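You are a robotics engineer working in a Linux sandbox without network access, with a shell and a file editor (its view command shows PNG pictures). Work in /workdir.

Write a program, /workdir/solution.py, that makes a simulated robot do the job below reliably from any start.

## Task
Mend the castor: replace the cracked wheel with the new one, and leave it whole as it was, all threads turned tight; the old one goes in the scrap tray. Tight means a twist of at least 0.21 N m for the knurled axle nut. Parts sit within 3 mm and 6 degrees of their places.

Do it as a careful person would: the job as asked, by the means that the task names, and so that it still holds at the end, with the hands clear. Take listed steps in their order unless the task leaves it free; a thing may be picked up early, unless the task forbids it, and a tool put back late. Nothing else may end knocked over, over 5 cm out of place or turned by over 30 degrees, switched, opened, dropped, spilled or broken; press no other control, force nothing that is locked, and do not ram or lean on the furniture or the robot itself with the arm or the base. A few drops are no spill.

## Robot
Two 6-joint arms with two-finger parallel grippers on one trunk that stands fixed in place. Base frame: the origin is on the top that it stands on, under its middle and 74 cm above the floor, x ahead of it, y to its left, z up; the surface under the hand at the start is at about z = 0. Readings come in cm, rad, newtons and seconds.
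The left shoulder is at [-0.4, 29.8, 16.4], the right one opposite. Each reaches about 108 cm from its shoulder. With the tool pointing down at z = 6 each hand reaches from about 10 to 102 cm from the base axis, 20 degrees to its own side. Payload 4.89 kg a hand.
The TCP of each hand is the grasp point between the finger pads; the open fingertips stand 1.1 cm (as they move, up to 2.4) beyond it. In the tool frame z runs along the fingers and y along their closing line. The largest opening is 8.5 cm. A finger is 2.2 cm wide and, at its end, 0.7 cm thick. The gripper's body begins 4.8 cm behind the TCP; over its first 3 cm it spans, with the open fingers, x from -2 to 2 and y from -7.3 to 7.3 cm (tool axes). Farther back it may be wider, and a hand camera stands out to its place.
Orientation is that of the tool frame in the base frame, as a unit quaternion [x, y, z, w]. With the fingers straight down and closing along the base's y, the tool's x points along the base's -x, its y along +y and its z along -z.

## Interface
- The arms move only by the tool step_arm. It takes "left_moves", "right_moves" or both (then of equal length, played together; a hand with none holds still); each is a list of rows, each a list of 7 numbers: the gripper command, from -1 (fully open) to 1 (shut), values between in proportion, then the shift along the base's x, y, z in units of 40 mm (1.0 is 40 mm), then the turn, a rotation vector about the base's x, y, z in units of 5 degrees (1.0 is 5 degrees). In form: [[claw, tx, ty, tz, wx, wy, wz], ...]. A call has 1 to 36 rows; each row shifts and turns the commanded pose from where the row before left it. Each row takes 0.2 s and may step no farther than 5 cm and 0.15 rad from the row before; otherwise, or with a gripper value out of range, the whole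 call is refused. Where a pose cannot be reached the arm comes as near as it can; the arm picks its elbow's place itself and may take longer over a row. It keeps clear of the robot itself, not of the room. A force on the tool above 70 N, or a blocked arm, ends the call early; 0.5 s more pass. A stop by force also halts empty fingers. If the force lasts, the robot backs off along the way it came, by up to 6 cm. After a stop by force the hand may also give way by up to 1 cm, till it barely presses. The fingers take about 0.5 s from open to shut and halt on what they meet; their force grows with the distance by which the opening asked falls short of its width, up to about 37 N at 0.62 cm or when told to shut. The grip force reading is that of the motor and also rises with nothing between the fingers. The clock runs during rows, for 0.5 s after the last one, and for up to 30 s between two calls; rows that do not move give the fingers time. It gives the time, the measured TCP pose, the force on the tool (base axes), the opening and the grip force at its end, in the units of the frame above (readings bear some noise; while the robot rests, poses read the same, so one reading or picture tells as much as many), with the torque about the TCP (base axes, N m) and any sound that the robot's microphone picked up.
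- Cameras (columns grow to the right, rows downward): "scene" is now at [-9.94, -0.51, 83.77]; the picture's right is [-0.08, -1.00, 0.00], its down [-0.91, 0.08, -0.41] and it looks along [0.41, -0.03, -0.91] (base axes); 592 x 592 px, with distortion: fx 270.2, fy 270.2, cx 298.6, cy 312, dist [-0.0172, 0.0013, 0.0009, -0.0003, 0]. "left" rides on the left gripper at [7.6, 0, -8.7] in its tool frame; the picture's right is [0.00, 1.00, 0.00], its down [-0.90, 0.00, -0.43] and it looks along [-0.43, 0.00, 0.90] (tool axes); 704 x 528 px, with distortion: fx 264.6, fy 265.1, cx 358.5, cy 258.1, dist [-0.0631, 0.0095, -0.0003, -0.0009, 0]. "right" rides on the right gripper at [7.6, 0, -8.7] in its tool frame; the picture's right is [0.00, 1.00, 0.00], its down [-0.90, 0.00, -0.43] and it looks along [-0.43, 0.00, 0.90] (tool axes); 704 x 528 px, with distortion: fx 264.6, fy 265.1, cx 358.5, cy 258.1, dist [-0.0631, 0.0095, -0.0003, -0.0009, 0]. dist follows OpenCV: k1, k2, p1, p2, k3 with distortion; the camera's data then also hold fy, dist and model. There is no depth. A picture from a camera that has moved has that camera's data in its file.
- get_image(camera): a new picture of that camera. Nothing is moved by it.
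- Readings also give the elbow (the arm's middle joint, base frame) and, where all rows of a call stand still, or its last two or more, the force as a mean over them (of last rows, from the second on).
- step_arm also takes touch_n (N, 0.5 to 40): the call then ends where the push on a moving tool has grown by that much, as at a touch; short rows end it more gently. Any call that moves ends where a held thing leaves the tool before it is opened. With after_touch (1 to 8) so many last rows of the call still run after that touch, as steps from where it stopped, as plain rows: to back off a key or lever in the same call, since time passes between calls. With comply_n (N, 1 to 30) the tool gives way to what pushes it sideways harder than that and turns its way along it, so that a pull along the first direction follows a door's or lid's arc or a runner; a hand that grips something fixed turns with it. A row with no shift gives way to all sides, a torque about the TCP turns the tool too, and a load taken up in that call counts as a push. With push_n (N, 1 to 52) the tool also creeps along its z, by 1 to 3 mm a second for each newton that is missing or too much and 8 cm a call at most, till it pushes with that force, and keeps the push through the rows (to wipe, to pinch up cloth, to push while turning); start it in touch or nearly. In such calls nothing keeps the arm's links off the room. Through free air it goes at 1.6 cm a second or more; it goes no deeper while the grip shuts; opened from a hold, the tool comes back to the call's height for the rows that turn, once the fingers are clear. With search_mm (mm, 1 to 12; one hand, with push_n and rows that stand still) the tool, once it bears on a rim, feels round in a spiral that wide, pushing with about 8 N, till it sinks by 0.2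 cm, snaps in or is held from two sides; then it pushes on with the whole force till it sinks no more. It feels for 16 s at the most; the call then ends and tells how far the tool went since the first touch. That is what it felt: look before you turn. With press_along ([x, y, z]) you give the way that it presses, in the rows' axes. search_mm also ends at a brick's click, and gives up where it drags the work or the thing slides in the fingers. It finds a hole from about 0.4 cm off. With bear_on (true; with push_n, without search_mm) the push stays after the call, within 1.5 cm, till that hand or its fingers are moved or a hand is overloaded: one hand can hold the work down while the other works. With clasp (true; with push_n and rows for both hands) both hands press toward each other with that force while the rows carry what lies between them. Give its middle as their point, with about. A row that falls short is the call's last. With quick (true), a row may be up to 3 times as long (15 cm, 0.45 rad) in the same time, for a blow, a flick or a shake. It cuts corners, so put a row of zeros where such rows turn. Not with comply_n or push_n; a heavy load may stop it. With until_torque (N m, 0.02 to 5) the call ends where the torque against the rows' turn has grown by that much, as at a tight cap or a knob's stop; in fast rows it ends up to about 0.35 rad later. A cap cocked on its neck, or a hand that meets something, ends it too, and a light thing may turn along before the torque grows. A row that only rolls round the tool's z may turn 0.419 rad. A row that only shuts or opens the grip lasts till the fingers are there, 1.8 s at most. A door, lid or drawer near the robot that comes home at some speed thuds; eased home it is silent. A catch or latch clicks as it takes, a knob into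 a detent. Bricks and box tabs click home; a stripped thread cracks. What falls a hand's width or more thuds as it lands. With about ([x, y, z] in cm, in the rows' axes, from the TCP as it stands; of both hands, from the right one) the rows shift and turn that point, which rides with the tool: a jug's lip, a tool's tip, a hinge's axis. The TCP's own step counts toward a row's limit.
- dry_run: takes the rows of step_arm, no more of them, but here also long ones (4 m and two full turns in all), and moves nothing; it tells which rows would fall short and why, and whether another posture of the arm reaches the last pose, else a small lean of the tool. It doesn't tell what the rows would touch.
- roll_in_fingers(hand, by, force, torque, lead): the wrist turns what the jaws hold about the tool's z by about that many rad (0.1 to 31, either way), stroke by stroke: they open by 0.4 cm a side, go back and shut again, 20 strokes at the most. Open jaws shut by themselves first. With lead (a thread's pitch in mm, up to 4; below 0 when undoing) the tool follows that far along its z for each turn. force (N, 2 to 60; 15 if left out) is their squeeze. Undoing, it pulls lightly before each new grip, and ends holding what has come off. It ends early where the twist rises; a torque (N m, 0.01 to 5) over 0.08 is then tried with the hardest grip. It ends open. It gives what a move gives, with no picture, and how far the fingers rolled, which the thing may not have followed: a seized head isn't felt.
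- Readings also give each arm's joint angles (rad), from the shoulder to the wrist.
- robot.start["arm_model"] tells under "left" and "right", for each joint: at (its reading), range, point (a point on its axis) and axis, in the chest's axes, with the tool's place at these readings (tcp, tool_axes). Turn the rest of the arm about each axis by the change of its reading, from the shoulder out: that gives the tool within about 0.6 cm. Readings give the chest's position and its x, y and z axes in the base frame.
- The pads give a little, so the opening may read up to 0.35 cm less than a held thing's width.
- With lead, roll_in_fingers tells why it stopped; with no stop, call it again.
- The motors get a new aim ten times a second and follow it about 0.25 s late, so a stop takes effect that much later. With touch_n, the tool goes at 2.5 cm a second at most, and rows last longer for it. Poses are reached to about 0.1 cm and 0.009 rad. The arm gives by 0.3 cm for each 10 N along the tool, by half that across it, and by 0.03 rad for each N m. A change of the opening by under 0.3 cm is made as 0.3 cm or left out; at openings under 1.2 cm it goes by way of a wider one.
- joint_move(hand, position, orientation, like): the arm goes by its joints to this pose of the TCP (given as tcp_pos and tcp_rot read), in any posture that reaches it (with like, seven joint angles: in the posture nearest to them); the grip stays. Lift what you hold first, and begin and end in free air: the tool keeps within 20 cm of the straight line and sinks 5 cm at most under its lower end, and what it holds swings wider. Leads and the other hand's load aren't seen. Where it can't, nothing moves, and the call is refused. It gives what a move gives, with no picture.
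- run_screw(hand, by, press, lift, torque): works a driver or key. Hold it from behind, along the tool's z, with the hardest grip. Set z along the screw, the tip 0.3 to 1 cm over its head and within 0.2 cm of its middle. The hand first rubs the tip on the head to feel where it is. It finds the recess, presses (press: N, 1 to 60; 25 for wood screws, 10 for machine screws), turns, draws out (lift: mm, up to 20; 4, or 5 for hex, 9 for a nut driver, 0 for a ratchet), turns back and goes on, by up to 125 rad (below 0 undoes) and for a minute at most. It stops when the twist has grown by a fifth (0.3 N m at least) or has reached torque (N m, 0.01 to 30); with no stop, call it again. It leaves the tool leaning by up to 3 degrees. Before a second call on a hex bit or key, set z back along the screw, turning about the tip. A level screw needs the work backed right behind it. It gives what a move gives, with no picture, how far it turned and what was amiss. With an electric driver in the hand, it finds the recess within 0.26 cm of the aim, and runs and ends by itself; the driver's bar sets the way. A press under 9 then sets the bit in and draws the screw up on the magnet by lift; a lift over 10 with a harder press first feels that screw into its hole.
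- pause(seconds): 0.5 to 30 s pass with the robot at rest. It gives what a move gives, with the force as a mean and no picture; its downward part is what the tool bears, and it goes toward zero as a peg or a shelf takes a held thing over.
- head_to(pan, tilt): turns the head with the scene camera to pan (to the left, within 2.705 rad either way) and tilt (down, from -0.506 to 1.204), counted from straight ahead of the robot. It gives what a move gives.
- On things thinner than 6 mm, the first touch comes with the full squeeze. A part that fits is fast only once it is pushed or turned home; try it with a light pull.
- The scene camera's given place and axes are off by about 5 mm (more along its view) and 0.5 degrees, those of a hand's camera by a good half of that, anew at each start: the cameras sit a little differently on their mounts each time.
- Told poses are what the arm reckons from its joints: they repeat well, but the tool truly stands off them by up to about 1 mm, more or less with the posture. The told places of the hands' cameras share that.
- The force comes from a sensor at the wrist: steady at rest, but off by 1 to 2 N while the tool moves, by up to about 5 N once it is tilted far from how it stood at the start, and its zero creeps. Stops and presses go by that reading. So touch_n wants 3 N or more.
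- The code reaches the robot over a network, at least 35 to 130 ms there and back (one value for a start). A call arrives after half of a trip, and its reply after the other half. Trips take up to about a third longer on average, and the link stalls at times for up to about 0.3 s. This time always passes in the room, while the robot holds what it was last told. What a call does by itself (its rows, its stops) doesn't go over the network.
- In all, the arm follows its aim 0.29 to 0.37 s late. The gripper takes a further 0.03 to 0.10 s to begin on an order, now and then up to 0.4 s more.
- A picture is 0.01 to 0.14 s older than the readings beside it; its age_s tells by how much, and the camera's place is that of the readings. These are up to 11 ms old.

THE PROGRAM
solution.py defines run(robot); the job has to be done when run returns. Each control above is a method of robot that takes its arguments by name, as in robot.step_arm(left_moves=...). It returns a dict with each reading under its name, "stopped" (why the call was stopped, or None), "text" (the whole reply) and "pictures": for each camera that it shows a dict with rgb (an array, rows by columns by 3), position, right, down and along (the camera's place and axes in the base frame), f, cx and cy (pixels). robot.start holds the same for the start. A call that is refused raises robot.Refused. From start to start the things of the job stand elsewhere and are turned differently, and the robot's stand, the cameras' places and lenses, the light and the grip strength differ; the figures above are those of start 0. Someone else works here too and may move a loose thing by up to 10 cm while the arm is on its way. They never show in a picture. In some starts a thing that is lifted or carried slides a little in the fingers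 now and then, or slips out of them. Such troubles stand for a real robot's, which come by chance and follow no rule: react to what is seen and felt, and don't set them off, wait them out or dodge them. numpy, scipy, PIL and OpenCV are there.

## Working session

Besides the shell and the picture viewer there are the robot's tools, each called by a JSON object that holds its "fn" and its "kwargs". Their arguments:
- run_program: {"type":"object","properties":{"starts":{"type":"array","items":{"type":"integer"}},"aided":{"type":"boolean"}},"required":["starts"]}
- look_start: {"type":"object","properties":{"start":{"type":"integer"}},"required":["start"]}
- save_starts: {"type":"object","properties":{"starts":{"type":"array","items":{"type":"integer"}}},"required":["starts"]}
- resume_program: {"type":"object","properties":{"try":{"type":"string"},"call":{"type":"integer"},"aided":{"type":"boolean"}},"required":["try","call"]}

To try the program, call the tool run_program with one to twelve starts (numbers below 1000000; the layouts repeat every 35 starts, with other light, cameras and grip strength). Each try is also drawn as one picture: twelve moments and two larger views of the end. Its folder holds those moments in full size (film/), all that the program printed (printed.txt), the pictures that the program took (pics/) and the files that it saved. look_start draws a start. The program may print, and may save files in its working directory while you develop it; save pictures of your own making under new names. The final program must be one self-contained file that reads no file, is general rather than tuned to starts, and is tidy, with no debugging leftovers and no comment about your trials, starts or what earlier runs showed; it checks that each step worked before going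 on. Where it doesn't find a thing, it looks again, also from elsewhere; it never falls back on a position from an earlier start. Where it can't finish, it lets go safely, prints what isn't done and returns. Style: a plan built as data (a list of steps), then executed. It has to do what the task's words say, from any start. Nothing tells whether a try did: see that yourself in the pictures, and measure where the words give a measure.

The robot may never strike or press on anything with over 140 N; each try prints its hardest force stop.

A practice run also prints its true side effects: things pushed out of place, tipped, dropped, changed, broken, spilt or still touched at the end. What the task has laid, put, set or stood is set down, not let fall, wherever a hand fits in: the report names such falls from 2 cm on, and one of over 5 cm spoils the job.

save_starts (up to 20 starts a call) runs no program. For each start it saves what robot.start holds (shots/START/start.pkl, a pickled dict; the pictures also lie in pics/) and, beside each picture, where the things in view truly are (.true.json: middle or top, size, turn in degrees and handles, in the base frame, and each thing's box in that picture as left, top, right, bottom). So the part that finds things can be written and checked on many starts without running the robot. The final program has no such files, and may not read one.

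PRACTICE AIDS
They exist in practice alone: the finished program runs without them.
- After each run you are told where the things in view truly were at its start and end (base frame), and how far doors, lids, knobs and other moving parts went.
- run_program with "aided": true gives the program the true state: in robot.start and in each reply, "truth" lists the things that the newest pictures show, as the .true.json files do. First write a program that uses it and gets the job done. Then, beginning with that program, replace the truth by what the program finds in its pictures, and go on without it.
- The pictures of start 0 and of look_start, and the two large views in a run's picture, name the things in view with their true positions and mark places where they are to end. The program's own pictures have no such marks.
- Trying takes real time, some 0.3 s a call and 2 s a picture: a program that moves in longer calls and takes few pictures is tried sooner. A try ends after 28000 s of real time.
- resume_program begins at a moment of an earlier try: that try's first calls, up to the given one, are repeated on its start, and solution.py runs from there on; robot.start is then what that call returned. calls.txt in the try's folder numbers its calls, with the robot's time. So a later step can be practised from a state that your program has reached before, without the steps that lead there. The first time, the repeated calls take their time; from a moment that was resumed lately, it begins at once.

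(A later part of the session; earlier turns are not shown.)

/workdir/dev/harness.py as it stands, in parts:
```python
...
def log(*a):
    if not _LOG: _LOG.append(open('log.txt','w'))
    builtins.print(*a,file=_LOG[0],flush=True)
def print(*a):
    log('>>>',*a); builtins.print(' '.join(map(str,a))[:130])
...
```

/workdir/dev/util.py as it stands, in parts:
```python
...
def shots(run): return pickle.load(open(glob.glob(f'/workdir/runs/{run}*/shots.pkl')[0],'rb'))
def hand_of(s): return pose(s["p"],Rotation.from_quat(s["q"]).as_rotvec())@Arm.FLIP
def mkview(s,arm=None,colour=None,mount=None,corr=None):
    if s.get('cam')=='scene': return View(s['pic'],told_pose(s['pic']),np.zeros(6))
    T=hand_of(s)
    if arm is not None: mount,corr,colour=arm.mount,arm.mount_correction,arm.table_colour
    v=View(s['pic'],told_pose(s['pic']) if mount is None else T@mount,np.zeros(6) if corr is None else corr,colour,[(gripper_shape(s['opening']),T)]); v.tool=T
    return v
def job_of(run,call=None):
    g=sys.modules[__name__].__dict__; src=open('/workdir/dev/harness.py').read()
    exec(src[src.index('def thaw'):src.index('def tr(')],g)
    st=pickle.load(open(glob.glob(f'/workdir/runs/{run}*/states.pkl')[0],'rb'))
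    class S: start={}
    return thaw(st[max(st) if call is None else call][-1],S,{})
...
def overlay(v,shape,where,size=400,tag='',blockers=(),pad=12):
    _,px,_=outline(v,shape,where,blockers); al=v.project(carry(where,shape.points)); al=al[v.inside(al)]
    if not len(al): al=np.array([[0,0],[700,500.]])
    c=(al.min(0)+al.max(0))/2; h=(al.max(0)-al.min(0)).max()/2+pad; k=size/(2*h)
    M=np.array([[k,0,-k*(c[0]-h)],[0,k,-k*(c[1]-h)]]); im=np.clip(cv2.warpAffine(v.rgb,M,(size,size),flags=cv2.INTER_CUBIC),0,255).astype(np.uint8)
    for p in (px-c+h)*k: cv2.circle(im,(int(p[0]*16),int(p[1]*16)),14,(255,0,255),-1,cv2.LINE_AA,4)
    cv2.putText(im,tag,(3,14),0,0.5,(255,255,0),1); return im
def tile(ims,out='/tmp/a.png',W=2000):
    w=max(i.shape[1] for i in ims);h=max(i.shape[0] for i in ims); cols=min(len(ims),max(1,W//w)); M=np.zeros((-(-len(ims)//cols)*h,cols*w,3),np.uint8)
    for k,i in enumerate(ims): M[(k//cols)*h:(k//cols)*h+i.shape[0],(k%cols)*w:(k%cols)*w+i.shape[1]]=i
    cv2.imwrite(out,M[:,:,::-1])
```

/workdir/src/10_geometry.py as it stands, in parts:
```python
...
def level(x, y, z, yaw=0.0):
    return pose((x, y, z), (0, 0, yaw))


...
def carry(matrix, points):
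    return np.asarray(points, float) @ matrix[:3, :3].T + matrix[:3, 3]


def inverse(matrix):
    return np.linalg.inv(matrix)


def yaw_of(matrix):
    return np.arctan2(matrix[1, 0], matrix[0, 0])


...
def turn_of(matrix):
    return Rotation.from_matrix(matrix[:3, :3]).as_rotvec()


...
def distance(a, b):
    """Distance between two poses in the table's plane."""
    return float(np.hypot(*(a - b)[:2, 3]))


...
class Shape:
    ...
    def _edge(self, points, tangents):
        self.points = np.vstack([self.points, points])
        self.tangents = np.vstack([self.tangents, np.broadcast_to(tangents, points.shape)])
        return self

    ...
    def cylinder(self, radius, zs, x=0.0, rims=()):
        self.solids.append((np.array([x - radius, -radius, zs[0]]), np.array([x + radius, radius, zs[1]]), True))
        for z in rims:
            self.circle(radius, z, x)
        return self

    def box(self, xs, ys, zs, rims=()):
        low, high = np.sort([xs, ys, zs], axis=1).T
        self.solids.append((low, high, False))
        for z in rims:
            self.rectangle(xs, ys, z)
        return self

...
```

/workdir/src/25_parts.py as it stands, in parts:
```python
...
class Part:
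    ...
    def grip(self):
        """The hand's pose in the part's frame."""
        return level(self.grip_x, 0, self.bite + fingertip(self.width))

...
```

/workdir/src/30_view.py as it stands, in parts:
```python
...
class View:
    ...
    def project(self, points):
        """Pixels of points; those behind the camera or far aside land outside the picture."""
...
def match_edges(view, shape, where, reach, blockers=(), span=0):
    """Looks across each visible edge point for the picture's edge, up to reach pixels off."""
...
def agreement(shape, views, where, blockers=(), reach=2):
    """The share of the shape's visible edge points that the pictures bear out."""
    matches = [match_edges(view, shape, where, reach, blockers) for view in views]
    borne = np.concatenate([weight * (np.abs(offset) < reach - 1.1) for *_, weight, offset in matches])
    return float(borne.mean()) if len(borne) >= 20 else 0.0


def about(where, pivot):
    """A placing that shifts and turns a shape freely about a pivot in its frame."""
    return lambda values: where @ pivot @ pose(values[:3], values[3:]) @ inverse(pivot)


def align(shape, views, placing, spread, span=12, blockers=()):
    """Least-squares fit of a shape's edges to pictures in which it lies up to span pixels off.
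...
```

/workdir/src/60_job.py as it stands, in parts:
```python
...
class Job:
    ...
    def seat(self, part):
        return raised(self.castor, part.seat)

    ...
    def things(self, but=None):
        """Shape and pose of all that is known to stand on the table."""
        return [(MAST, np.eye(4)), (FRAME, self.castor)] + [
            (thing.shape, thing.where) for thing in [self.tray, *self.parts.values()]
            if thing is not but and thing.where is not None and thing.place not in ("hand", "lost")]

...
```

```bash
cd /workdir && grep ERR runs/017_start3/log.txt | cut -c1-160
```

```text
   ERR base [-0.02   0.003  0.03 ] [-0.001  0.003 -0.004] [ 0.436 -0.513  0.     2.217  1.703  1.574 -0.347]
   ERR down [ 0.057 -0.061  0.   ] [-0.002  0.005 -0.004] [ 0.436 -0.508  0.     2.222  1.71   1.574 -0.349]
   ERR down [ 0.001 -0.018  0.01 ] [-0.002  0.005 -0.004] [ 0.436 -0.508  0.     2.229  1.719  1.574 -0.347]
   ERR down [ 0.036 -0.025  0.   ] [-0.002  0.005 -0.004] [ 0.436 -0.504  0.     2.236  1.728  1.574 -0.347]
   ERR down [ 0.029 -0.018 -0.02 ] [-0.002  0.005 -0.004] [ 0.436 -0.504  0.     2.244  1.737  1.574 -0.347]
   ERR down [ 0.008 -0.011 -0.01 ] [-0.002  0.005 -0.004] [ 0.436 -0.503  0.     2.25   1.744  1.574 -0.347]
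   ERR down [ 0.036 -0.025 -0.01 ] [-0.002  0.005 -0.004] [ 0.436 -0.501  0.     2.257  1.752  1.574 -0.347]
   ERR down [ 0.008 -0.025  0.04 ] [-0.002  0.005 -0.004] [ 0.436 -0.499  0.     2.264  1.761  1.574 -0.347]
   ERR down [ 0.022 -0.011  0.05 ] [-0.003  0.003 -0.004] [ 0.436 -0.497  0.     2.271  1.77   1.574 -0.347]
   ERR rest [ 0.022 -0.011  0.05 ] [-0.003  0.003 -0.004] [ 0.436 -0.497  0.     2.271  1.77   1.574 -0.347]
   ERR rest [ 0.015 -0.004  0.05 ] [-0.003  0.003 -0.004] [ 0.436 -0.497  0.     2.271  1.77   1.574 -0.347]
   ERR rest [ 0.022 -0.011  0.05 ] [-0.003  0.003 -0.004] [ 0.436 -0.497  0.     2.271  1.77   1.574 -0.347]
   ERR x+ [-0.015 -0.004  0.05 ] [-0.003  0.003 -0.004] [ 0.436 -0.497  0.     2.271  1.77   1.574 -0.347]
   ERR x+ [-0.038 -0.011  0.05 ] [-0.003  0.003 -0.004] [ 0.436 -0.497  0.     2.271  1.77   1.574 -0.347]
   ERR x+ [0.01  0.038 0.05 ] [-0.003  0.003 -0.004] [ 0.44  -0.496  0.     2.269  1.772  1.574 -0.344]
   ERR x+ [ 0.072 -0.026  0.04 ] [-0.003  0.003 -0.004] [ 0.438 -0.492  0.     2.269  1.773  1.574 -0.346]
   ERR x+ [ 0.035 -0.019  0.04 ] [-0.003  0.003 -0.004] [ 0.438 -0.492  0.     2.269  1.772  1.574 -0.346]
   ERR x+ [ 0.005 -0.019  0.04 ] [-0.003  0.003 -0.004] [ 0.438 -0.492  0.     2.269  1.772  1.574 -0.346]
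   ERR x+ [-0.025 -0.019  0.04 ] [-0.003  0.003 -0.004] [ 0.438 -0.492  0.     2.269  1.772  1.574 -0.346]
   ERR x+ [0.001 0.052 0.03 ] [-0.003  0.003 -0.004] [ 0.442 -0.49   0.     2.267  1.773  1.574 -0.342]
   ERR x- [0.031 0.052 0.03 ] [-0.003  0.003 -0.004] [ 0.442 -0.49   0.     2.267  1.773  1.574 -0.342]
   ERR x- [-0.002 -0.026  0.01 ] [-0.003  0.003 -0.004] [ 0.438 -0.492  0.     2.269  1.773  1.574 -0.346]
   ERR x- [ 0.035 -0.019  0.02 ] [-0.003  0.003 -0.004] [ 0.438 -0.492  0.     2.269  1.773  1.574 -0.346]
   ERR x- [ 0.065 -0.019  0.02 ] [-0.003  0.003 -0.004] [ 0.438 -0.492  0.     2.269  1.773  1.574 -0.346]
   ERR x- [ 0.095 -0.019  0.02 ] [-0.003  0.003 -0.004] [ 0.438 -0.492  0.     2.269  1.773  1.574 -0.346]
   ERR x- [ 0.019 -0.011  0.01 ] [-0.003  0.003 -0.004] [ 0.438 -0.496  0.     2.271  1.772  1.574 -0.347]
   ERR x- [ 0.049 -0.011  0.01 ] [-0.003  0.003 -0.004] [ 0.438 -0.496  0.     2.271  1.772  1.574 -0.346]
   ERR x- [ 0.079 -0.011  0.01 ] [-0.003  0.003 -0.004] [ 0.438 -0.496  0.     2.271  1.772  1.574 -0.346]
   ERR y+ [ 0.079 -0.041  0.01 ] [-0.003  0.003 -0.004] [ 0.438 -0.496  0.     2.271  1.772  1.574 -0.346]
   ERR y+ [0.001 0.007 0.04 ] [-0.002  0.005 -0.004] [ 0.44  -0.497  0.     2.271  1.77   1.574 -0.344]
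   ERR y+ [ 0.001 -0.023  0.04 ] [-0.003  0.003 -0.004] [ 0.44  -0.497  0.     2.271  1.77   1.574 -0.346]
   ERR y+ [ 0.001 -0.053  0.04 ] [-0.003  0.003 -0.004] [ 0.44  -0.497  0.     2.271  1.77   1.574 -0.346]
   ERR y+ [ 0.001 -0.083  0.04 ] [-0.003  0.003 -0.004] [ 0.44  -0.497  0.     2.271  1.77   1.574 -0.346]
   ERR y+ [ 0.023 -0.022  0.01 ] [-0.003  0.003 -0.004] [ 0.443 -0.497  0.     2.271  1.772  1.574 -0.34 ]
   ERR y- [0.016 0.016 0.01 ] [-0.003  0.003 -0.004] [ 0.443 -0.497  0.     2.271  1.77   1.574 -0.34 ]
   ERR y- [0.016 0.046 0.   ] [-0.003  0.003 -0.004] [ 0.443 -0.497  0.     2.271  1.77   1.574 -0.34 ]
   ERR y- [ 0.029 -0.024  0.01 ] [-0.003  0.003 -0.004] [ 0.44  -0.497  0.     2.271  1.77   1.574 -0.344]
   ERR y- [0.029 0.006 0.01 ] [-0.003  0.003 -0.004] [ 0.44  -0.497  0.     2.271  1.77   1.574 -0.344]
   ERR y- [0.029 0.036 0.01 ] [-0.003  0.003 -0.004] [ 0.44  -0.497  0.     2.271  1.77   1.574 -0.346]
   ERR y- [0.029 0.066 0.01 ] [-0.003  0.003 -0.004] [ 0.44  -0.497  0.     2.271  1.77   1.574 -0.344]
   ERR feel [ 0.022 -0.011  0.01 ] [-0.002  0.005 -0.004] [ 0.438 -0.494  0.     2.283  1.785  1.574 -0.347]
   ERR feel [ 0.029 -0.004  0.01 ] [-0.003  0.003 -0.004] [ 0.438 -0.49   0.     2.293  1.801  1.574 -0.347]
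   ERR feel [ 0.043 -0.004 -0.01 ] [-0.002  0.005 -0.004] [ 0.438 -0.485  0.     2.306  1.815  1.574 -0.347]
   ERR feel [ 0.022  0.003 -0.02 ] [-0.003  0.003 -0.004] [ 0.438 -0.482  0.     2.318  1.831  1.574 -0.347]
   ERR feel [ 0.057 -0.004  0.   ] [-0.002  0.005 -0.004] [ 0.438 -0.478  0.     2.328  1.847  1.574 -0.347]
   ERR feel [ 0.036  0.003 -0.02 ] [-0.002  0.005 -0.004] [ 0.438 -0.473  0.     2.339  1.862  1.574 -0.347]
   ERR yaw+ [ 0.029 -0.004 -0.01 ] [-0.003  0.003 -0.007] [ 0.438 -0.473  0.     2.339  1.862  1.574 -0.347]
   ERR yaw+ [ 0.029 -0.004 -0.02 ] [-0.001  0.003 -0.002] [ 0.438 -0.473  0.     2.339  1.862  1.574 -0.356]
   ERR yaw+ [ 0.029 -0.005 -0.02 ] [-0.001  0.003 -0.005] [ 0.438 -0.473  0.     2.339  1.862  1.574 -0.356]
   ERR yaw+ [ 0.036  0.002 -0.02 ] [-0.001  0.003 -0.008] [ 0.438 -0.473  0.     2.339  1.862  1.574 -0.356]
   ERR yaw+ [ 0.029 -0.005 -0.02 ] [-0.003  0.003 -0.002] [ 0.438 -0.473  0.     2.339  1.862  1.574 -0.365]
   ERR yaw+ [ 0.029 -0.005 -0.02 ] [-0.003  0.003 -0.005] [ 0.438 -0.473  0.     2.339  1.862  1.574 -0.365]
   ERR yaw- [ 0.029 -0.005 -0.02 ] [-0.003  0.003 -0.002] [ 0.438 -0.473  0.     2.339  1.862  1.574 -0.365]
   ERR yaw- [ 0.022  0.003 -0.02 ] [-0.003  0.003  0.001] [ 0.438 -0.473  0.     2.339  1.862  1.574 -0.365]
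   ERR yaw- [ 0.029 -0.005 -0.02 ] [-0.001  0.003 -0.004] [ 0.438 -0.473  0.     2.339  1.862  1.574 -0.356]
   ERR yaw- [ 0.029 -0.004 -0.02 ] [-0.001  0.003 -0.001] [ 0.438 -0.473  0.     2.339  1.862  1.574 -0.356]
   ERR yaw- [ 0.036  0.003 -0.02 ] [-0.001  0.003  0.002] [ 0.438 -0.473  0.     2.339  1.862  1.574 -0.356]
   ERR yaw- [ 0.029 -0.004 -0.03 ] [-0.001  0.003 -0.004] [ 0.438 -0.473  0.     2.339  1.862  1.574 -0.347]
```

```bash
cd /workdir && cat > dev/d5.py <<'EOF'
from util import *
import re
# in-hand views right after take-off: pose known from the grip
def data(run):
    job=job_of(run); S=shots(run); L=open(glob.glob(f'/workdir/runs/{run}*/log.txt')[0]).read().split('\n')
    st=pickle.load(open(glob.glob(f'/workdir/runs/{run}*/states.pkl')[0],'rb'))
    out=[]
    for name,p in job.parts.items():
        idx=[i for i,s in enumerate(S) if name in s['tag'] and 'fit' not in s['tag'] and abs(s['opening']-p.width)<0.4]
        if not idx: continue
        n=int(S[idx[0]]['tag'].split()[0])
        # last grip before this picture
        g=None
        for l in L:
            m=re.match(r'\s+#(\d+) t\d+ [lr]2\s+\[([^\]]*)\] y(\S+) .* o (\S+)',l)
            if m and int(m[1])<n and abs(float(m[4])-p.width)<0.4 and (g is None or int(m[1])>g[0]) and float(m[2].split(',')[2])<16: g=(int(m[1]),level(*map(float,m[2].split(',')),float(m[3])))
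        if g is None: continue
        ih=inverse(g[1])@job.seat(p)
        if name=='nut': ih=inverse(p.grip)
        ih[:3,:3]=np.eye(3) if p.is_round else ih[:3,:3]
        for i in idx[:2]: out.append((run,name,i,mkview(S[i],arm=job.arm),ih,p))
    return out
RUNS=['016_start0','016_start1','016_start16','016_start26','016_start3','016_start7']
if __name__=='__main__':
    D=[d for r in RUNS for d in data(r)]
    for run,name,i,v,ih,p in sorted(D,key=lambda d:d[1]):
        g=v.tool@ih
        w,q=align(p.shape,[v],lambda x:g@level(x[0],x[1],0,x[2]),(0.3,0.3,1e-6 if p.is_round else 0.03),6); d=inverse(g)@w
        w2,q2=align(p.shape,[v],about(g,p.pinch),(0.3,0.3,0.5,0.02,0.02,1e-6 if p.is_round else 0.03),6); d2=inverse(g)@w2
        print(f'{name:14s}{run:12s}{i:3d}',(p.grip@ih)[:3,3],f'A {q:.2f}',d[:2,3],f'{yaw_of(d):.3f}',f' free {q2:.2f}',d2[:3,3],turn_of(d2))
EOF
cd dev && python3 d5.py
```

```text
brake block   016_start0   32 [-0.015  0.05  -0.135] A 0.58 [ 0.093 -0.043] 0.004  free 0.72 [ 0.297 -0.04  -0.15 ] [-0.007 -0.017 -0.   ]
brake block   016_start0   33 [-0.015  0.05  -0.135] A 0.61 [ 0.086 -0.034] 0.001  free 0.71 [ 0.331 -0.031 -0.193] [-0.005 -0.019 -0.002]
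brake block   016_start1   29 [ 0.012 -0.012 -0.085] A 0.49 [0.045 0.001] -0.015  free 0.61 [ 0.262 -0.005 -0.171] [ 0.008 -0.017 -0.006]
brake block   016_start1   30 [ 0.012 -0.012 -0.085] A 0.59 [0.06  0.009] -0.017  free 0.68 [ 0.258  0.002 -0.198] [ 0.006 -0.009 -0.01 ]
brake block   016_start16  29 [ 0.012 -0.012 -0.085] A 0.49 [0.045 0.001] -0.015  free 0.61 [ 0.262 -0.005 -0.171] [ 0.008 -0.017 -0.006]
brake block   016_start16  30 [ 0.012 -0.012 -0.085] A 0.59 [0.06  0.009] -0.017  free 0.68 [ 0.258  0.002 -0.198] [ 0.006 -0.009 -0.01 ]
brake block   016_start26  29 [ 0.029  0.042 -0.105] A 0.56 [ 0.051 -0.036] 0.008  free 0.67 [ 0.288 -0.038 -0.181] [-0.007 -0.017  0.006]
brake block   016_start26  30 [ 0.029  0.042 -0.105] A 0.60 [ 0.05  -0.035] 0.011  free 0.72 [ 0.3   -0.037 -0.201] [-0.003 -0.016  0.009]
brake block   016_start3   29 [-0.001  0.031 -0.105] A 0.54 [0.053 0.011] 0.002  free 0.66 [ 0.339  0.001 -0.246] [ 0.002 -0.017  0.004]
brake block   016_start3   30 [-0.001  0.031 -0.105] A 0.59 [0.035 0.011] -0.001  free 0.66 [ 0.381  0.    -0.288] [ 0.003 -0.021  0.003]
brake block   016_start7   31 [-0.002  0.005 -0.145] A 0.53 [ 0.055 -0.007] -0.005  free 0.65 [ 0.371 -0.019 -0.303] [-0.004 -0.011 -0.005]
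brake block   016_start7   32 [-0.002  0.005 -0.145] A 0.58 [ 0.053 -0.013] -0.004  free 0.69 [ 0.4   -0.016 -0.318] [-0.003 -0.015 -0.005]
cracked wheel 016_start0   36 [ 0.049 -0.004 -0.012] A 0.43 [-0.083  0.014] -0.000  free 0.71 [-0.037 -0.007 -0.168] [-0.006  0.01  -0.   ]
cracked wheel 016_start0   37 [ 0.049 -0.004 -0.012] A 0.42 [-0.102  0.005] -0.000  free 0.67 [-0.035 -0.009 -0.176] [-0.005  0.006 -0.   ]
cracked wheel 016_start1   33 [-0.009 -0.007  0.028] A 0.65 [-0.032 -0.004] 0.000  free 0.70 [ 0.    -0.002 -0.049] [ 0.001 -0.009 -0.   ]
cracked wheel 016_start1   34 [-0.009 -0.007  0.028] A 0.63 [-0.044 -0.003] -0.000  free 0.76 [-0.015 -0.    -0.092] [ 0.001 -0.002  0.   ]
cracked wheel 016_start16  33 [-0.009 -0.007  0.028] A 0.65 [-0.032 -0.004] 0.000  free 0.70 [ 0.    -0.002 -0.049] [ 0.001 -0.009 -0.   ]
cracked wheel 016_start16  34 [-0.009 -0.007  0.028] A 0.63 [-0.044 -0.003] -0.000  free 0.76 [-0.015 -0.    -0.092] [ 0.001 -0.002  0.   ]
cracked wheel 016_start26  33 [ 0.015  0.019 -0.002] A 0.59 [ 0.011 -0.02 ] 0.000  free 0.65 [-0.007 -0.021 -0.041] [ 0.001  0.017 -0.   ]
cracked wheel 016_start26  34 [ 0.015  0.019 -0.002] A 0.62 [ 0.004 -0.022] -0.000  free 0.67 [ 0.008 -0.024 -0.064] [-0.001  0.007 -0.   ]
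cracked wheel 016_start3   33 [-0.022 -0.006  0.018] A 0.57 [-0.016  0.009] -0.000  free 0.66 [-0.013  0.006 -0.063] [-0.002  0.014 -0.   ]
cracked wheel 016_start3   34 [-0.022 -0.006  0.018] A 0.50 [-0.022  0.013] 0.000  free 0.54 [-0.002  0.004 -0.096] [-0.004 -0.    -0.   ]
cracked wheel 016_start7   35 [-0.037  0.017  0.038] A 0.42 [-0.023 -0.01 ] 0.000  free 0.63 [ 0.01  -0.011 -0.127] [0.001 0.017 0.   ]
cracked wheel 016_start7   36 [-0.037  0.017  0.038] A 0.43 [-0.027 -0.015] -0.000  free 0.59 [ 0.018 -0.004 -0.141] [ 0.003  0.006 -0.   ]
fork plate    016_start0   20 [-0.064 -0.016  0.005] A 0.57 [-0.036  0.01 ] 0.005  free 0.66 [ 0.149  0.063 -0.391] [ 0.004 -0.03  -0.003]
fork plate    016_start0   21 [-0.064 -0.016  0.005] A 0.54 [-0.038  0.028] 0.004  free 0.65 [ 0.014  0.054 -0.197] [-0.    -0.018 -0.003]
fork plate    016_start1   17 [-0.031  0.045  0.065] A 0.57 [-0.018 -0.01 ] -0.008  free 0.67 [ 0.053 -0.04  -0.261] [ 0.003 -0.025  0.003]
fork plate    016_start1   18 [-0.031  0.045  0.065] A 0.52 [-0.005 -0.049] 0.008  free 0.64 [ 0.055 -0.044 -0.201] [-0.003 -0.024  0.004]
fork plate    016_start16  17 [-0.031  0.045  0.065] A 0.57 [-0.018 -0.01 ] -0.008  free 0.67 [ 0.053 -0.04  -0.261] [ 0.003 -0.025  0.003]
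fork plate    016_start16  18 [-0.031  0.045  0.065] A 0.52 [-0.005 -0.049] 0.008  free 0.64 [ 0.055 -0.044 -0.201] [-0.003 -0.024  0.004]
fork plate    016_start26  17 [-0.056  0.052  0.005] A 0.50 [ 0.044 -0.018] -0.005  free 0.56 [ 0.087 -0.053 -0.186] [-0.006 -0.016  0.003]
fork plate    016_start26  18 [-0.056  0.052  0.005] A 0.52 [ 0.047 -0.028] 0.001  free 0.58 [ 0.102 -0.051 -0.161] [-0.004 -0.025  0.004]
fork plate    016_start3   17 [-0.036 -0.025  0.005] A 0.46 [ 0.042 -0.029] -0.002  free 0.60 [ 0.111 -0.003 -0.215] [-0.    -0.013 -0.003]
fork plate    016_start3   18 [-0.036 -0.025  0.005] A 0.45 [ 0.04  -0.024] -0.007  free 0.57 [ 0.114 -0.004 -0.23 ] [ 0.006 -0.014  0.002]
fork plate    016_start7   17 [-0.03  -0.02  -0.065] A 0.49 [0.046 0.027] -0.010  free 0.57 [ 0.095  0.    -0.188] [-0.005 -0.01  -0.002]
fork plate    016_start7   18 [-0.03  -0.02  -0.065] A 0.50 [0.048 0.012] 0.004  free 0.63 [ 0.107  0.005 -0.204] [-0.006 -0.021 -0.005]
nut           016_start0   12 [0. 0. 0.] A 0.70 [0.093 0.005] 0.000  free 0.69 [ 0.154  0.007 -0.085] [ 0.001 -0.014 -0.   ]
nut           016_start0   13 [0. 0. 0.] A 0.68 [0.052 0.005] -0.000  free 0.88 [ 0.15   0.004 -0.089] [-0.002 -0.028 -0.   ]
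nut           016_start1    9 [0. 0. 0.] A 0.64 [ 0.098 -0.013] 0.000  free 0.81 [ 0.075 -0.012  0.05 ] [ 0.003 -0.022 -0.   ]
nut           016_start1   10 [0. 0. 0.] A 0.70 [ 0.083 -0.013] -0.000  free 0.91 [ 0.084 -0.012  0.027] [ 0.003 -0.028 -0.   ]
nut           016_start16   9 [0. 0. 0.] A 0.64 [ 0.098 -0.013] 0.000  free 0.81 [ 0.075 -0.012  0.05 ] [ 0.003 -0.022 -0.   ]
nut           016_start16  10 [0. 0. 0.] A 0.70 [ 0.083 -0.013] -0.000  free 0.91 [ 0.084 -0.012  0.027] [ 0.003 -0.028 -0.   ]
nut           016_start26   9 [0. 0. 0.] A 0.63 [0.118 0.003] 0.000  free 0.67 [0.062 0.004 0.063] [0.002 0.017 0.   ]
nut           016_start26  10 [0. 0. 0.] A 0.61 [0.09  0.001] 0.000  free 0.79 [ 0.086 -0.001  0.044] [ 0.003 -0.029  0.   ]
nut           016_start3    9 [0. 0. 0.] A 0.61 [ 0.011 -0.009] -0.000  free 0.70 [ 0.111 -0.002 -0.101] [ 0.005 -0.018  0.   ]
nut           016_start3   10 [0. 0. 0.] A 0.65 [-0.003  0.012] 0.000  free 0.82 [ 0.123  0.    -0.123] [-0.007 -0.024  0.   ]
nut           016_start7    9 [0. 0. 0.] A 0.58 [0.048 0.017] -0.000  free 0.75 [ 0.124  0.009 -0.148] [-0.002  0.014  0.   ]
nut           016_start7   10 [0. 0. 0.] A 0.52 [-0.244  0.024] -0.000  free 0.80 [ 0.116  0.003 -0.418] [-0.004 -0.028  0.   ]
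outer wheel   016_start0   28 [-0.036 -0.032 -0.002] A 0.62 [-0.027  0.034] 0.000  free 0.66 [-0.057  0.027  0.015] [-0.004  0.013  0.   ]
outer wheel   016_start0   29 [-0.036 -0.032 -0.002] A 0.59 [-0.035  0.02 ] 0.000  free 0.62 [-0.049  0.024  0.004] [ 0.003  0.008 -0.   ]
outer wheel   016_start1   25 [ 0.047 -0.007 -0.052] A 0.67 [-0.027 -0.007] 0.000  free 0.67 [-0.033 -0.002  0.021] [ 0.003 -0.001 -0.   ]
outer wheel   016_start1   26 [ 0.047 -0.007 -0.052] A 0.64 [-0.022 -0.008] 0.000  free 0.66 [-0.028  0.005  0.017] [ 0.008 -0.001 -0.   ]
outer wheel   016_start16  25 [ 0.047 -0.007 -0.052] A 0.67 [-0.027 -0.007] 0.000  free 0.67 [-0.033 -0.002  0.021] [ 0.003 -0.001 -0.   ]
outer wheel   016_start16  26 [ 0.047 -0.007 -0.052] A 0.64 [-0.022 -0.008] 0.000  free 0.66 [-0.028  0.005  0.017] [ 0.008 -0.001 -0.   ]
outer wheel   016_start26  25 [-0.028 -0.038  0.018] A 0.63 [0.022 0.04 ] -0.000  free 0.62 [0.011 0.04  0.021] [-0.     0.003  0.   ]
outer wheel   016_start26  26 [-0.028 -0.038  0.018] A 0.59 [-0.011  0.038] -0.000  free 0.58 [ 0.011  0.038 -0.064] [-0.    -0.004  0.   ]
outer wheel   016_start3   25 [-0.008 -0.02  -0.012] A 0.60 [-0.008  0.024] -0.000  free 0.62 [-0.018  0.034 -0.011] [0.005 0.007 0.   ]
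outer wheel   016_start3   26 [-0.008 -0.02  -0.012] A 0.61 [-0.011  0.019] -0.000  free 0.61 [-0.018  0.018 -0.016] [0.    0.006 0.   ]
outer wheel   016_start7   25 [-0.009  0.017 -0.012] A 0.62 [-0.019 -0.011] -0.000  free 0.62 [-0.028 -0.01   0.002] [ 0.001  0.004 -0.   ]
outer wheel   016_start7   26 [-0.009  0.017 -0.012] A 0.55 [-0.024 -0.012] -0.000  free 0.54 [-0.026 -0.022 -0.01 ] [-0.007  0.002  0.   ]
thread guard  016_start0   24 [ 0.042 -0.039  0.013] A 0.78 [-0.056  0.058] -0.000  free 0.82 [ 0.045  0.054 -0.137] [ 0.005 -0.009  0.   ]
thread guard  016_start0   25 [ 0.042 -0.039  0.013] A 0.76 [-0.007  0.044] -0.000  free 0.78 [ 0.058  0.045 -0.082] [ 0.008 -0.007  0.   ]
thread guard  016_start1   21 [-0.016  0.014 -0.017] A 0.82 [-0.039 -0.024] -0.000  free 0.84 [ 0.036 -0.025 -0.127] [-0.003 -0.004  0.   ]
thread guard  016_start1   22 [-0.016  0.014 -0.017] A 0.78 [-0.058 -0.014] -0.000  free 0.79 [ 0.046 -0.024 -0.139] [ 0.003 -0.014  0.   ]
thread guard  016_start16  21 [-0.016  0.014 -0.017] A 0.82 [-0.039 -0.024] -0.000  free 0.84 [ 0.036 -0.025 -0.127] [-0.003 -0.004  0.   ]
thread guard  016_start16  22 [-0.016  0.014 -0.017] A 0.78 [-0.058 -0.014] -0.000  free 0.79 [ 0.046 -0.024 -0.139] [ 0.003 -0.014  0.   ]
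thread guard  016_start26  21 [-0.013 -0.01  -0.047] A 0.75 [-0.004  0.015] 0.000  free 0.82 [ 0.108  0.01  -0.163] [-0.001 -0.009 -0.   ]
thread guard  016_start26  22 [-0.013 -0.01  -0.047] A 0.58 [-0.029  0.022] -0.000  free 0.76 [ 0.106  0.006 -0.166] [-0.004 -0.011  0.   ]
thread guard  016_start3   21 [ 0.007 -0.02  -0.027] A 0.39 [-0.065  0.042] -0.000  free 0.83 [ 0.105  0.024 -0.256] [-0.001 -0.011 -0.   ]
thread guard  016_start3   22 [ 0.007 -0.02  -0.027] A 0.60 [-0.061  0.009] 0.000  free 0.84 [ 0.098  0.016 -0.215] [-0.    -0.014  0.   ]
thread guard  016_start7   21 [ 0.026 -0.019  0.003] A 0.46 [-0.026  0.036] 0.000  free 0.80 [ 0.088  0.028 -0.199] [ 0.002 -0.004  0.   ]
thread guard  016_start7   22 [ 0.026 -0.019  0.003] A 0.48 [-0.092  0.013] 0.000  free 0.78 [ 0.116  0.022 -0.235] [-0.002 -0.012  0.   ]
washer        016_start0   16 [-0.031 -0.015  0.077] A 0.67 [0.013 0.017] -0.000  free 0.68 [0.013 0.016 0.002] [ 0.002 -0.006 -0.   ]
washer        016_start0   17 [-0.031 -0.015  0.077] A 0.66 [0.03  0.023] 0.000  free 0.66 [0.001 0.023 0.038] [-0.     0.008 -0.   ]
washer        016_start1   13 [-0.014  0.012 -0.063] A 0.74 [ 0.028 -0.012] -0.000  free 0.74 [ 0.013 -0.014  0.022] [-0.004  0.001 -0.   ]
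washer        016_start1   14 [-0.014  0.012 -0.063] A 0.72 [ 0.041 -0.027] 0.000  free 0.73 [ 0.016 -0.027  0.035] [-0.001  0.007 -0.   ]
washer        016_start16  13 [-0.014  0.012 -0.063] A 0.74 [ 0.028 -0.012] -0.000  free 0.74 [ 0.013 -0.014  0.022] [-0.004  0.001 -0.   ]
washer        016_start16  14 [-0.014  0.012 -0.063] A 0.72 [ 0.041 -0.027] 0.000  free 0.73 [ 0.016 -0.027  0.035] [-0.001  0.007 -0.   ]
washer        016_start26  13 [-0.009  0.028  0.037] A 0.91 [ 0.027 -0.032] 0.000  free 0.93 [-0.004 -0.031  0.048] [ 0.002 -0.006  0.   ]
washer        016_start26  14 [-0.009  0.028  0.037] A 0.65 [ 0.033 -0.02 ] 0.000  free 0.65 [ 0.05  -0.023 -0.029] [0.001 0.001 0.   ]
washer        016_start3   13 [-0.015 -0.001  0.057] A 0.72 [-0.001  0.006] 0.000  free 0.72 [ 0.002  0.004 -0.003] [-0.    -0.005  0.   ]
washer        016_start3   14 [-0.015 -0.001  0.057] A 0.62 [-0.001 -0.009] 0.000  free 0.67 [ 0.007 -0.007 -0.007] [0.003 0.008 0.   ]
washer        016_start7   13 [-0.061  0.002  0.027] A 0.95 [ 0.012 -0.001] 0.000  free 0.94 [-0.017 -0.     0.051] [ 0.    -0.007  0.   ]
washer        016_start7   14 [-0.061  0.002  0.027] A 0.58 [0.014 0.006] -0.000  free 0.60 [ 0.028  0.004 -0.019] [0.002 0.006 0.   ]
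```

```bash
cd /workdir && sed -i "s#runs/{run}\*/#runs/{run}/#g" dev/util.py dev/harness.py dev/d5.py && cat > dev/d6.py <<'EOF'
from d5 import *
D=[d for r in ('016_start3','016_start26') for d in data(r)]
ims=[]
for run,name,i,v,ih,p in D:
    if name in ('brake block','fork plate','thread guard') and i in (17,21,30): ims.append(overlay(v,p.shape,v.tool@ih,size=660,tag=f'{run} {i}',pad=4))
tile(ims,W=2000)
EOF
cd dev && python3 d6.py
```

```text
(no output)
```

View /tmp/a.png

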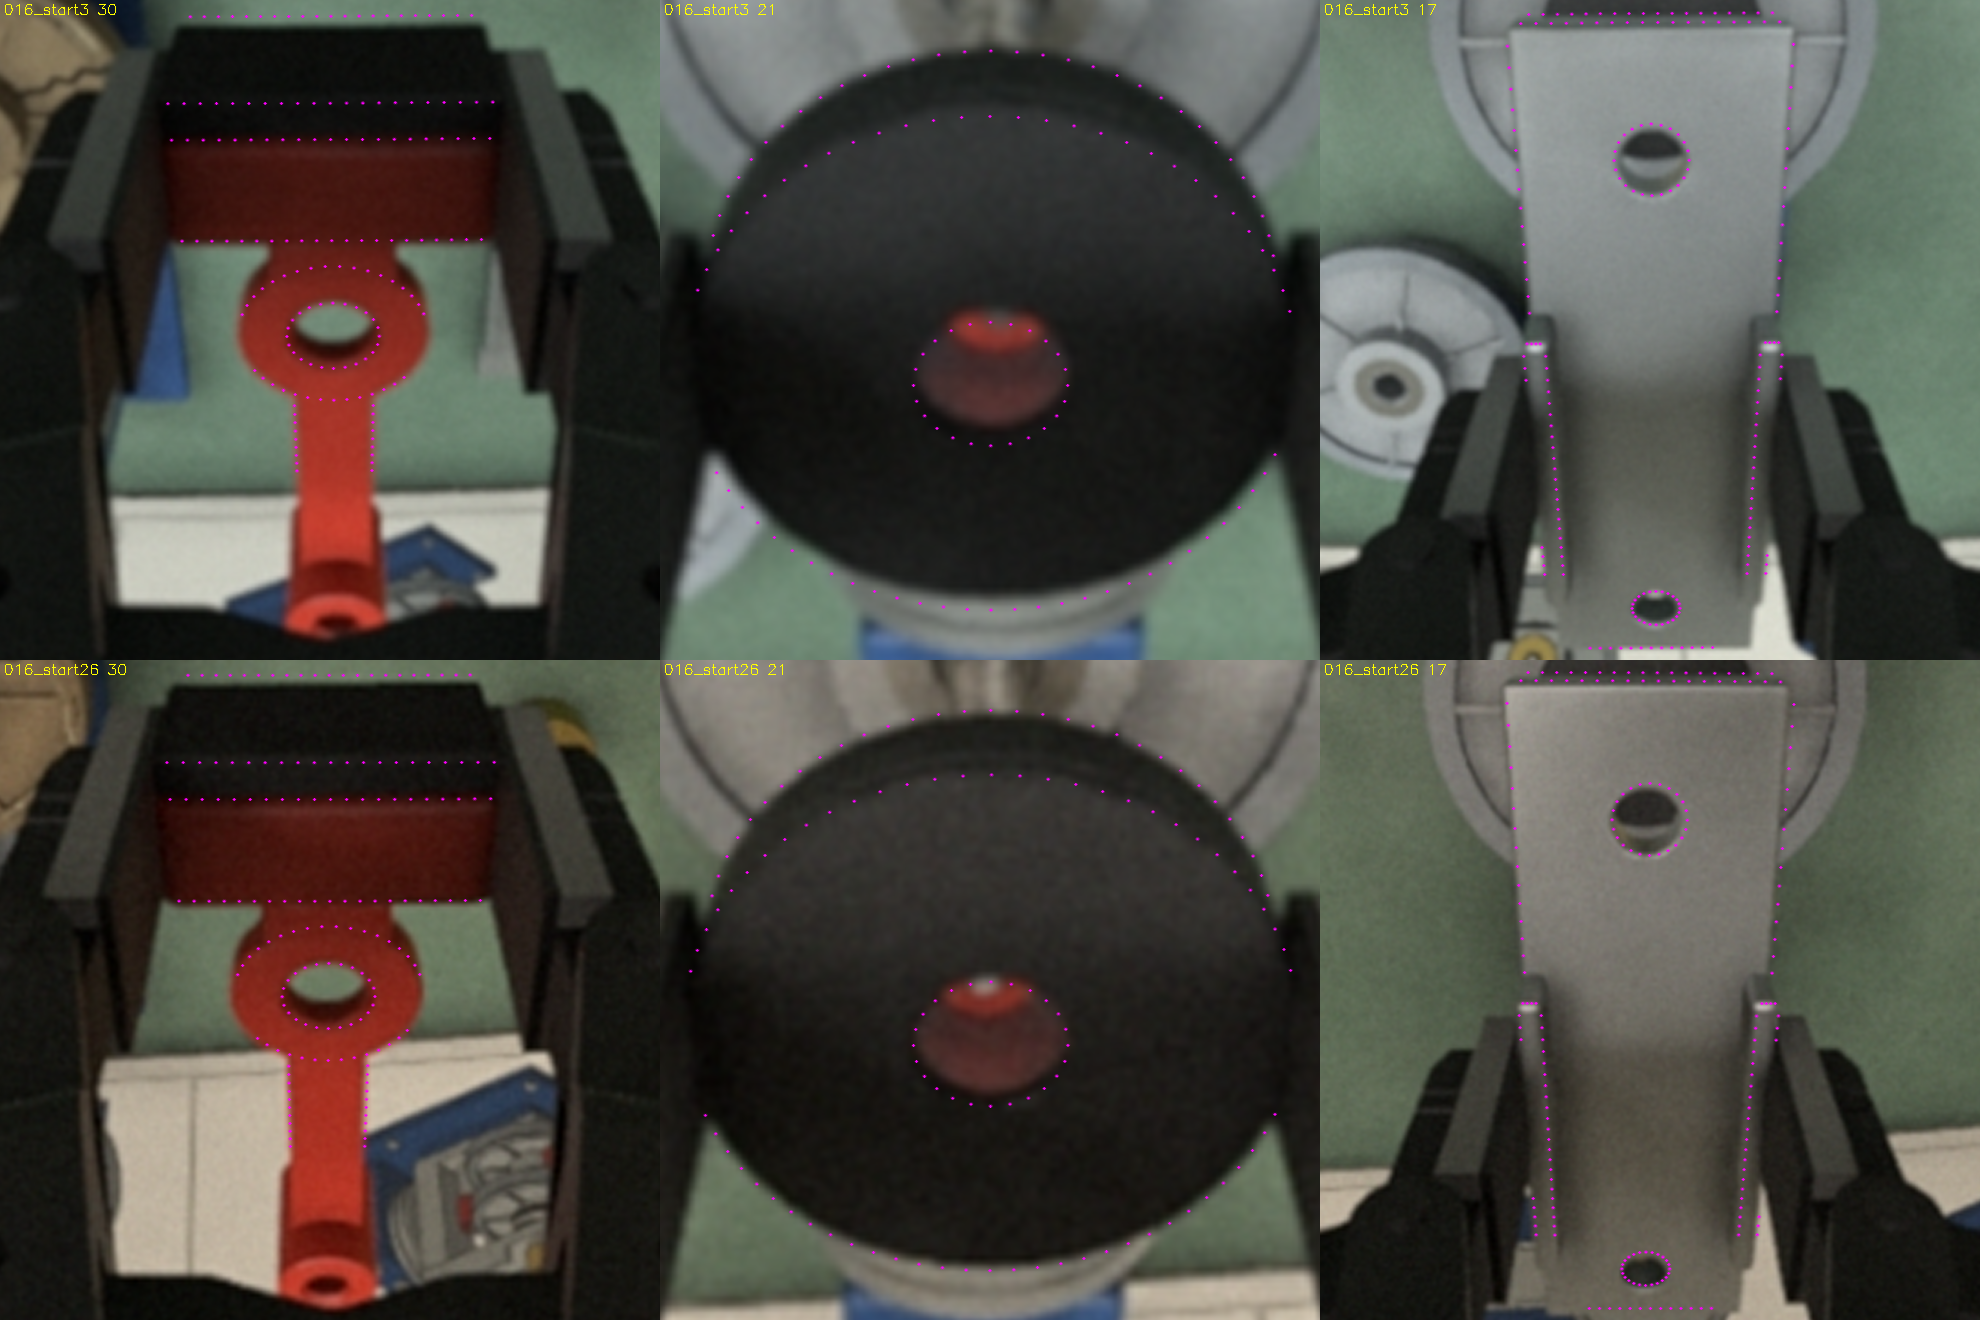

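```bash
cd /workdir && cat > dev/d7.py <<'EOF'
from d5 import *
class S2(Shape):
    def circle(self, radius, z, x=0.0, y=0.0):
        count=60 if radius>1.1 else 24
        angle = np.arange(count) * 2 * np.pi / count
        cos, sin, zero = np.cos(angle), np.sin(angle), np.zeros(count)
        return self._edge(np.c_[x + radius * cos, y + radius * sin, z + zero], np.c_[-sin, cos, zero])
    def line(self,a,b):
        a, b = np.array(a, float), np.array(b, float); length=np.linalg.norm(b-a); count=4 if length<0.6 else 16
        return self._edge(a + np.outer((np.arange(count) + 1) / (count + 1), b - a), (b - a) / length)
def brake(p):
    s=S2().box((p['x0'],p['x1']),(-p['w'],p['w']),(p['z0'],p['z1']),rims=(p['z0'],p['z1']))
    s.line((p['xl'],-2.1,p['z1']),(p['xl'],2.1,p['z1']))
    s.box((-2.6, -0.9), (-0.85, 0.85), (0.8, 1.35)).box((1.1, 5.4), (-0.6, 0.6), (0.8, 1.35))
    for side in (-1,1): s.line((1.3,side*p['tw'],p['tz']),(5.2,side*p['tw'],p['tz']))
    s.cylinder(p['rr'],(0.8,p['tz']),rims=(p['tz'],)).circle(p['rh'],p['tz'])
    s.cylinder(p['br'],(0,p['bz']),x=p['bx'],rims=(p['bz'],)).circle(p['bh'],p['bz'],x=p['bx'])
    return s
def plate(p):
    s=S2().box((p['x0'],p['x1']),(-p['w'],p['w']),(p['z0'],p['z1']),rims=(p['z0'],p['z1']))
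    for side in (-1,1): s.box((p['r0'],p['r1']),(side*p['ri'],side*p['ro']),(p['z1'],p['rz']),rims=(p['rz'],))
    return s.circle(p['rh'],p['z1']).circle(p['ph'],p['z1'],x=p['px'])
def guard(p): return S2().cylinder(p['r'],(p['z0'],p['z1']),rims=(p['z0'],p['z1'])).circle(p['rh'],p['z1'])
def ring(p): return S2().cylinder(p['r'],(p['z0'],p['z1']),rims=(p['z0'],p['z1'])).circle(p['rh'],p['z1']).circle(p['rh'],p['z0'])
def wheel(p):
    s=S2().cylinder(p['r'],(p['z0'],p['z1']),rims=(p['z0'],p['z1'])).circle(p['ri'],p['z1'])
    return s.cylinder(p['hr'],(0,p['hz']),rims=(p['hz'],)).circle(p['br'],p['hz']).circle(p['rh'],p['hz'])
M={'brake block':(brake,dict(x0=-4.58,x1=-2.45,w=2.1,z0=0.1,z1=2.0,xl=-4.05,tw=0.6,tz=1.35,rr=1.37,rh=0.67,br=0.85,bz=2.05,bx=6.0,bh=0.4)),
   'fork plate':(plate,dict(x0=-1.75,x1=9.45,w=1.8,z0=0,z1=0.7,r0=2.3,r1=7.4,ri=1.47,ro=1.77,rz=1.58,rh=0.5,ph=0.43,px=8.4)),
   'thread guard':(guard,dict(r=2.38,z0=0,z1=1.05,rh=0.6)),'nut':(ring,dict(r=1.48,z0=0,z1=1.6,rh=0.45)),'washer':(ring,dict(r=1.32,z0=0,z1=0.5,rh=0.5)),
   'outer wheel':(wheel,dict(r=5.0,z0=0.85,z1=1.95,ri=4.33,hr=1.88,hz=2.8,br=1.25,rh=0.67))}
M['cracked wheel']=M['outer wheel']
def fit(name):
    f,p0=M[name]; keys=list(p0); t0=np.array([p0[k] for k in keys]); obs=[]
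    for run in RUNS:
        job=job_of(run); S=shots(run); part=job.parts[name]
        for _,n,i,v,ih,p in data(run):
            if n==name and not (name=='nut' and run=='016_start7'): obs.append((v,v.tool@ih,(0.08,0.05,0.04,0.01),()))
        st=pickle.load(open(f'/workdir/runs/{run}/states.pkl','rb'))
        for c in st:
            if st[c][1].startswith('STEP') and name in st[c][1] and 'fit' not in st[c][1]:
                nxt=[k for k in st if st[k][0]==st[c][0]+1]
                if not nxt: continue
                j=job_of(run,min(nxt)); q=j.parts[name]
                if q.place!='table': continue
                for s in S:
                    if s['cam']!='scene' and (int(s['tag'].split()[0])==min(nxt) or ('fit the '+name in s['tag'] and s['opening']>q.width+0.8 and distance(hand_of(s),q.where)<5)):
                        v=mkview(s,arm=job.arm)
                        if agreement(q.shape,[v],q.where,reach=3)>0.5: obs.append((v,q.where,(0.3,0.3,0.04,0.03),j.things(but=q)))
    n=len(keys); x=np.zeros(n+4*len(obs))
    def where(k,x): e=x[n+4*k:n+4*k+4]*obs[k][2]; return obs[k][1]@level(*e)
    for reach in (3,3,2,2,2):
        sh=f(dict(zip(keys,t0+x[:n]*0.15))); ms=[]
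        for k,(v,_,_,bl) in enumerate(obs):
            pts,tg,nr,w,off=match_edges(v,sh,where(k,x),reach,bl); idx=spatial.cKDTree(sh.points).query(pts)[1]; ms.append((idx,tg,nr,w))
        def err(x):
            sh=f(dict(zip(keys,t0+x[:n]*0.15))); out=[x]
            for k,(idx,tg,nr,w) in enumerate(ms):
                e=((obs[k][0].project(carry(where(k,x),sh.points[idx]))-tg)*nr).sum(1); out.append(np.sign(e)*0.7*np.sqrt(w*np.log1p((e/0.7)**2)))
            return np.concatenate(out)
        x=optimize.least_squares(err,x,max_nfev=6).x
    print(name,len(obs),{k:(float(a),round(float(b),3)) for k,a,b in zip(keys,t0,t0+x[:n]*0.15)},'\n   mean in-hand off',np.mean([x[n+4*k:n+4*k+4]*o[2] for k,o in enumerate(obs) if o[2][0]<0.1],axis=0),np.std([x[n+4*k:n+4*k+4]*o[2] for k,o in enumerate(obs) if o[2][0]<0.1],axis=0),flush=True)
from multiprocessing import Pool
Pool(4).map(fit,list(M),1)
EOF
cd dev && nproc && OMP_NUM_THREADS=1 timeout 550 python3 d7.py
```

```text
2
nut 16 {'r': (1.48, 1.483), 'z0': (0.0, 0.211), 'z1': (1.6, 1.67), 'rh': (0.45, 0.462)} 
   mean in-hand off [-0.038 -0.005  0.008  0.   ] [0.033 0.007 0.025 0.   ]
thread guard 18 {'r': (2.38, 2.402), 'z0': (0.0, -0.013), 'z1': (1.05, 0.905), 'rh': (0.6, 0.585)} 
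   mean in-hand off [ 0.052  0.013 -0.008  0.   ] [0.021 0.021 0.033 0.   ]
fork plate 18 {'x0': (-1.75, -1.753), 'x1': (9.45, 9.459), 'w': (1.8, 1.757), 'z0': (0.0, -0.033), 'z1': (0.7, 0.773), 'r0': (2.3, 2.345), 'r1': (7.4, 7.291), 'ri': (1.47, 1.433), 'ro': (1.77, 1.773), 'rz': (1.58, 1.465), 'rh': (0.5, 0.448), 'ph': (0.43, 0.359), 'px': (8.4, 8.374)} 
   mean in-hand off [-0.02  -0.011  0.001  0.   ] [0.038 0.032 0.034 0.002]
brake block 21 {'x0': (-4.58, -4.591), 'x1': (-2.45, -2.281), 'w': (2.1, 2.099), 'z0': (0.1, 0.291), 'z1': (2.0, 1.884), 'xl': (-4.05, -3.913), 'tw': (0.6, 0.604), 'tz': (1.35, 1.309), 'rr': (1.37, 1.406), 'rh': (0.67, 0.574), 'br': (0.85, 0.821), 'bz': (2.05, 2.043), 'bx': (6.0, 6.034), 'bh': (0.4, 0.281)} 
   mean in-hand off [-0.013 -0.019  0.009  0.001] [0.017 0.014 0.019 0.004]
washer 18 {'r': (1.32, 1.296), 'z0': (0.0, 0.043), 'z1': (0.5, 0.579), 'rh': (0.5, 0.504)} 
   mean in-hand off [-0.032  0.006  0.005  0.   ] [0.016 0.03  0.009 0.   ]
cracked wheel 10 {'r': (5.0, 5.0), 'z0': (0.85, 0.935), 'z1': (1.95, 1.789), 'ri': (4.33, 4.338), 'hr': (1.88, 1.916), 'hz': (2.8, 2.743), 'br': (1.25, 1.263), 'rh': (0.67, 0.675)} 
   mean in-hand off [-0.005 -0.005 -0.001 -0.   ] [0.022 0.01  0.038 0.   ]
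outer wheel 18 {'r': (5.0, 4.989), 'z0': (0.85, 0.974), 'z1': (1.95, 1.911), 'ri': (4.33, 4.333), 'hr': (1.88, 1.893), 'hz': (2.8, 2.804), 'br': (1.25, 1.264), 'rh': (0.67, 0.568)} 
   mean in-hand off [-0.03   0.012  0.005  0.   ] [0.016 0.018 0.013 0.   ]
```

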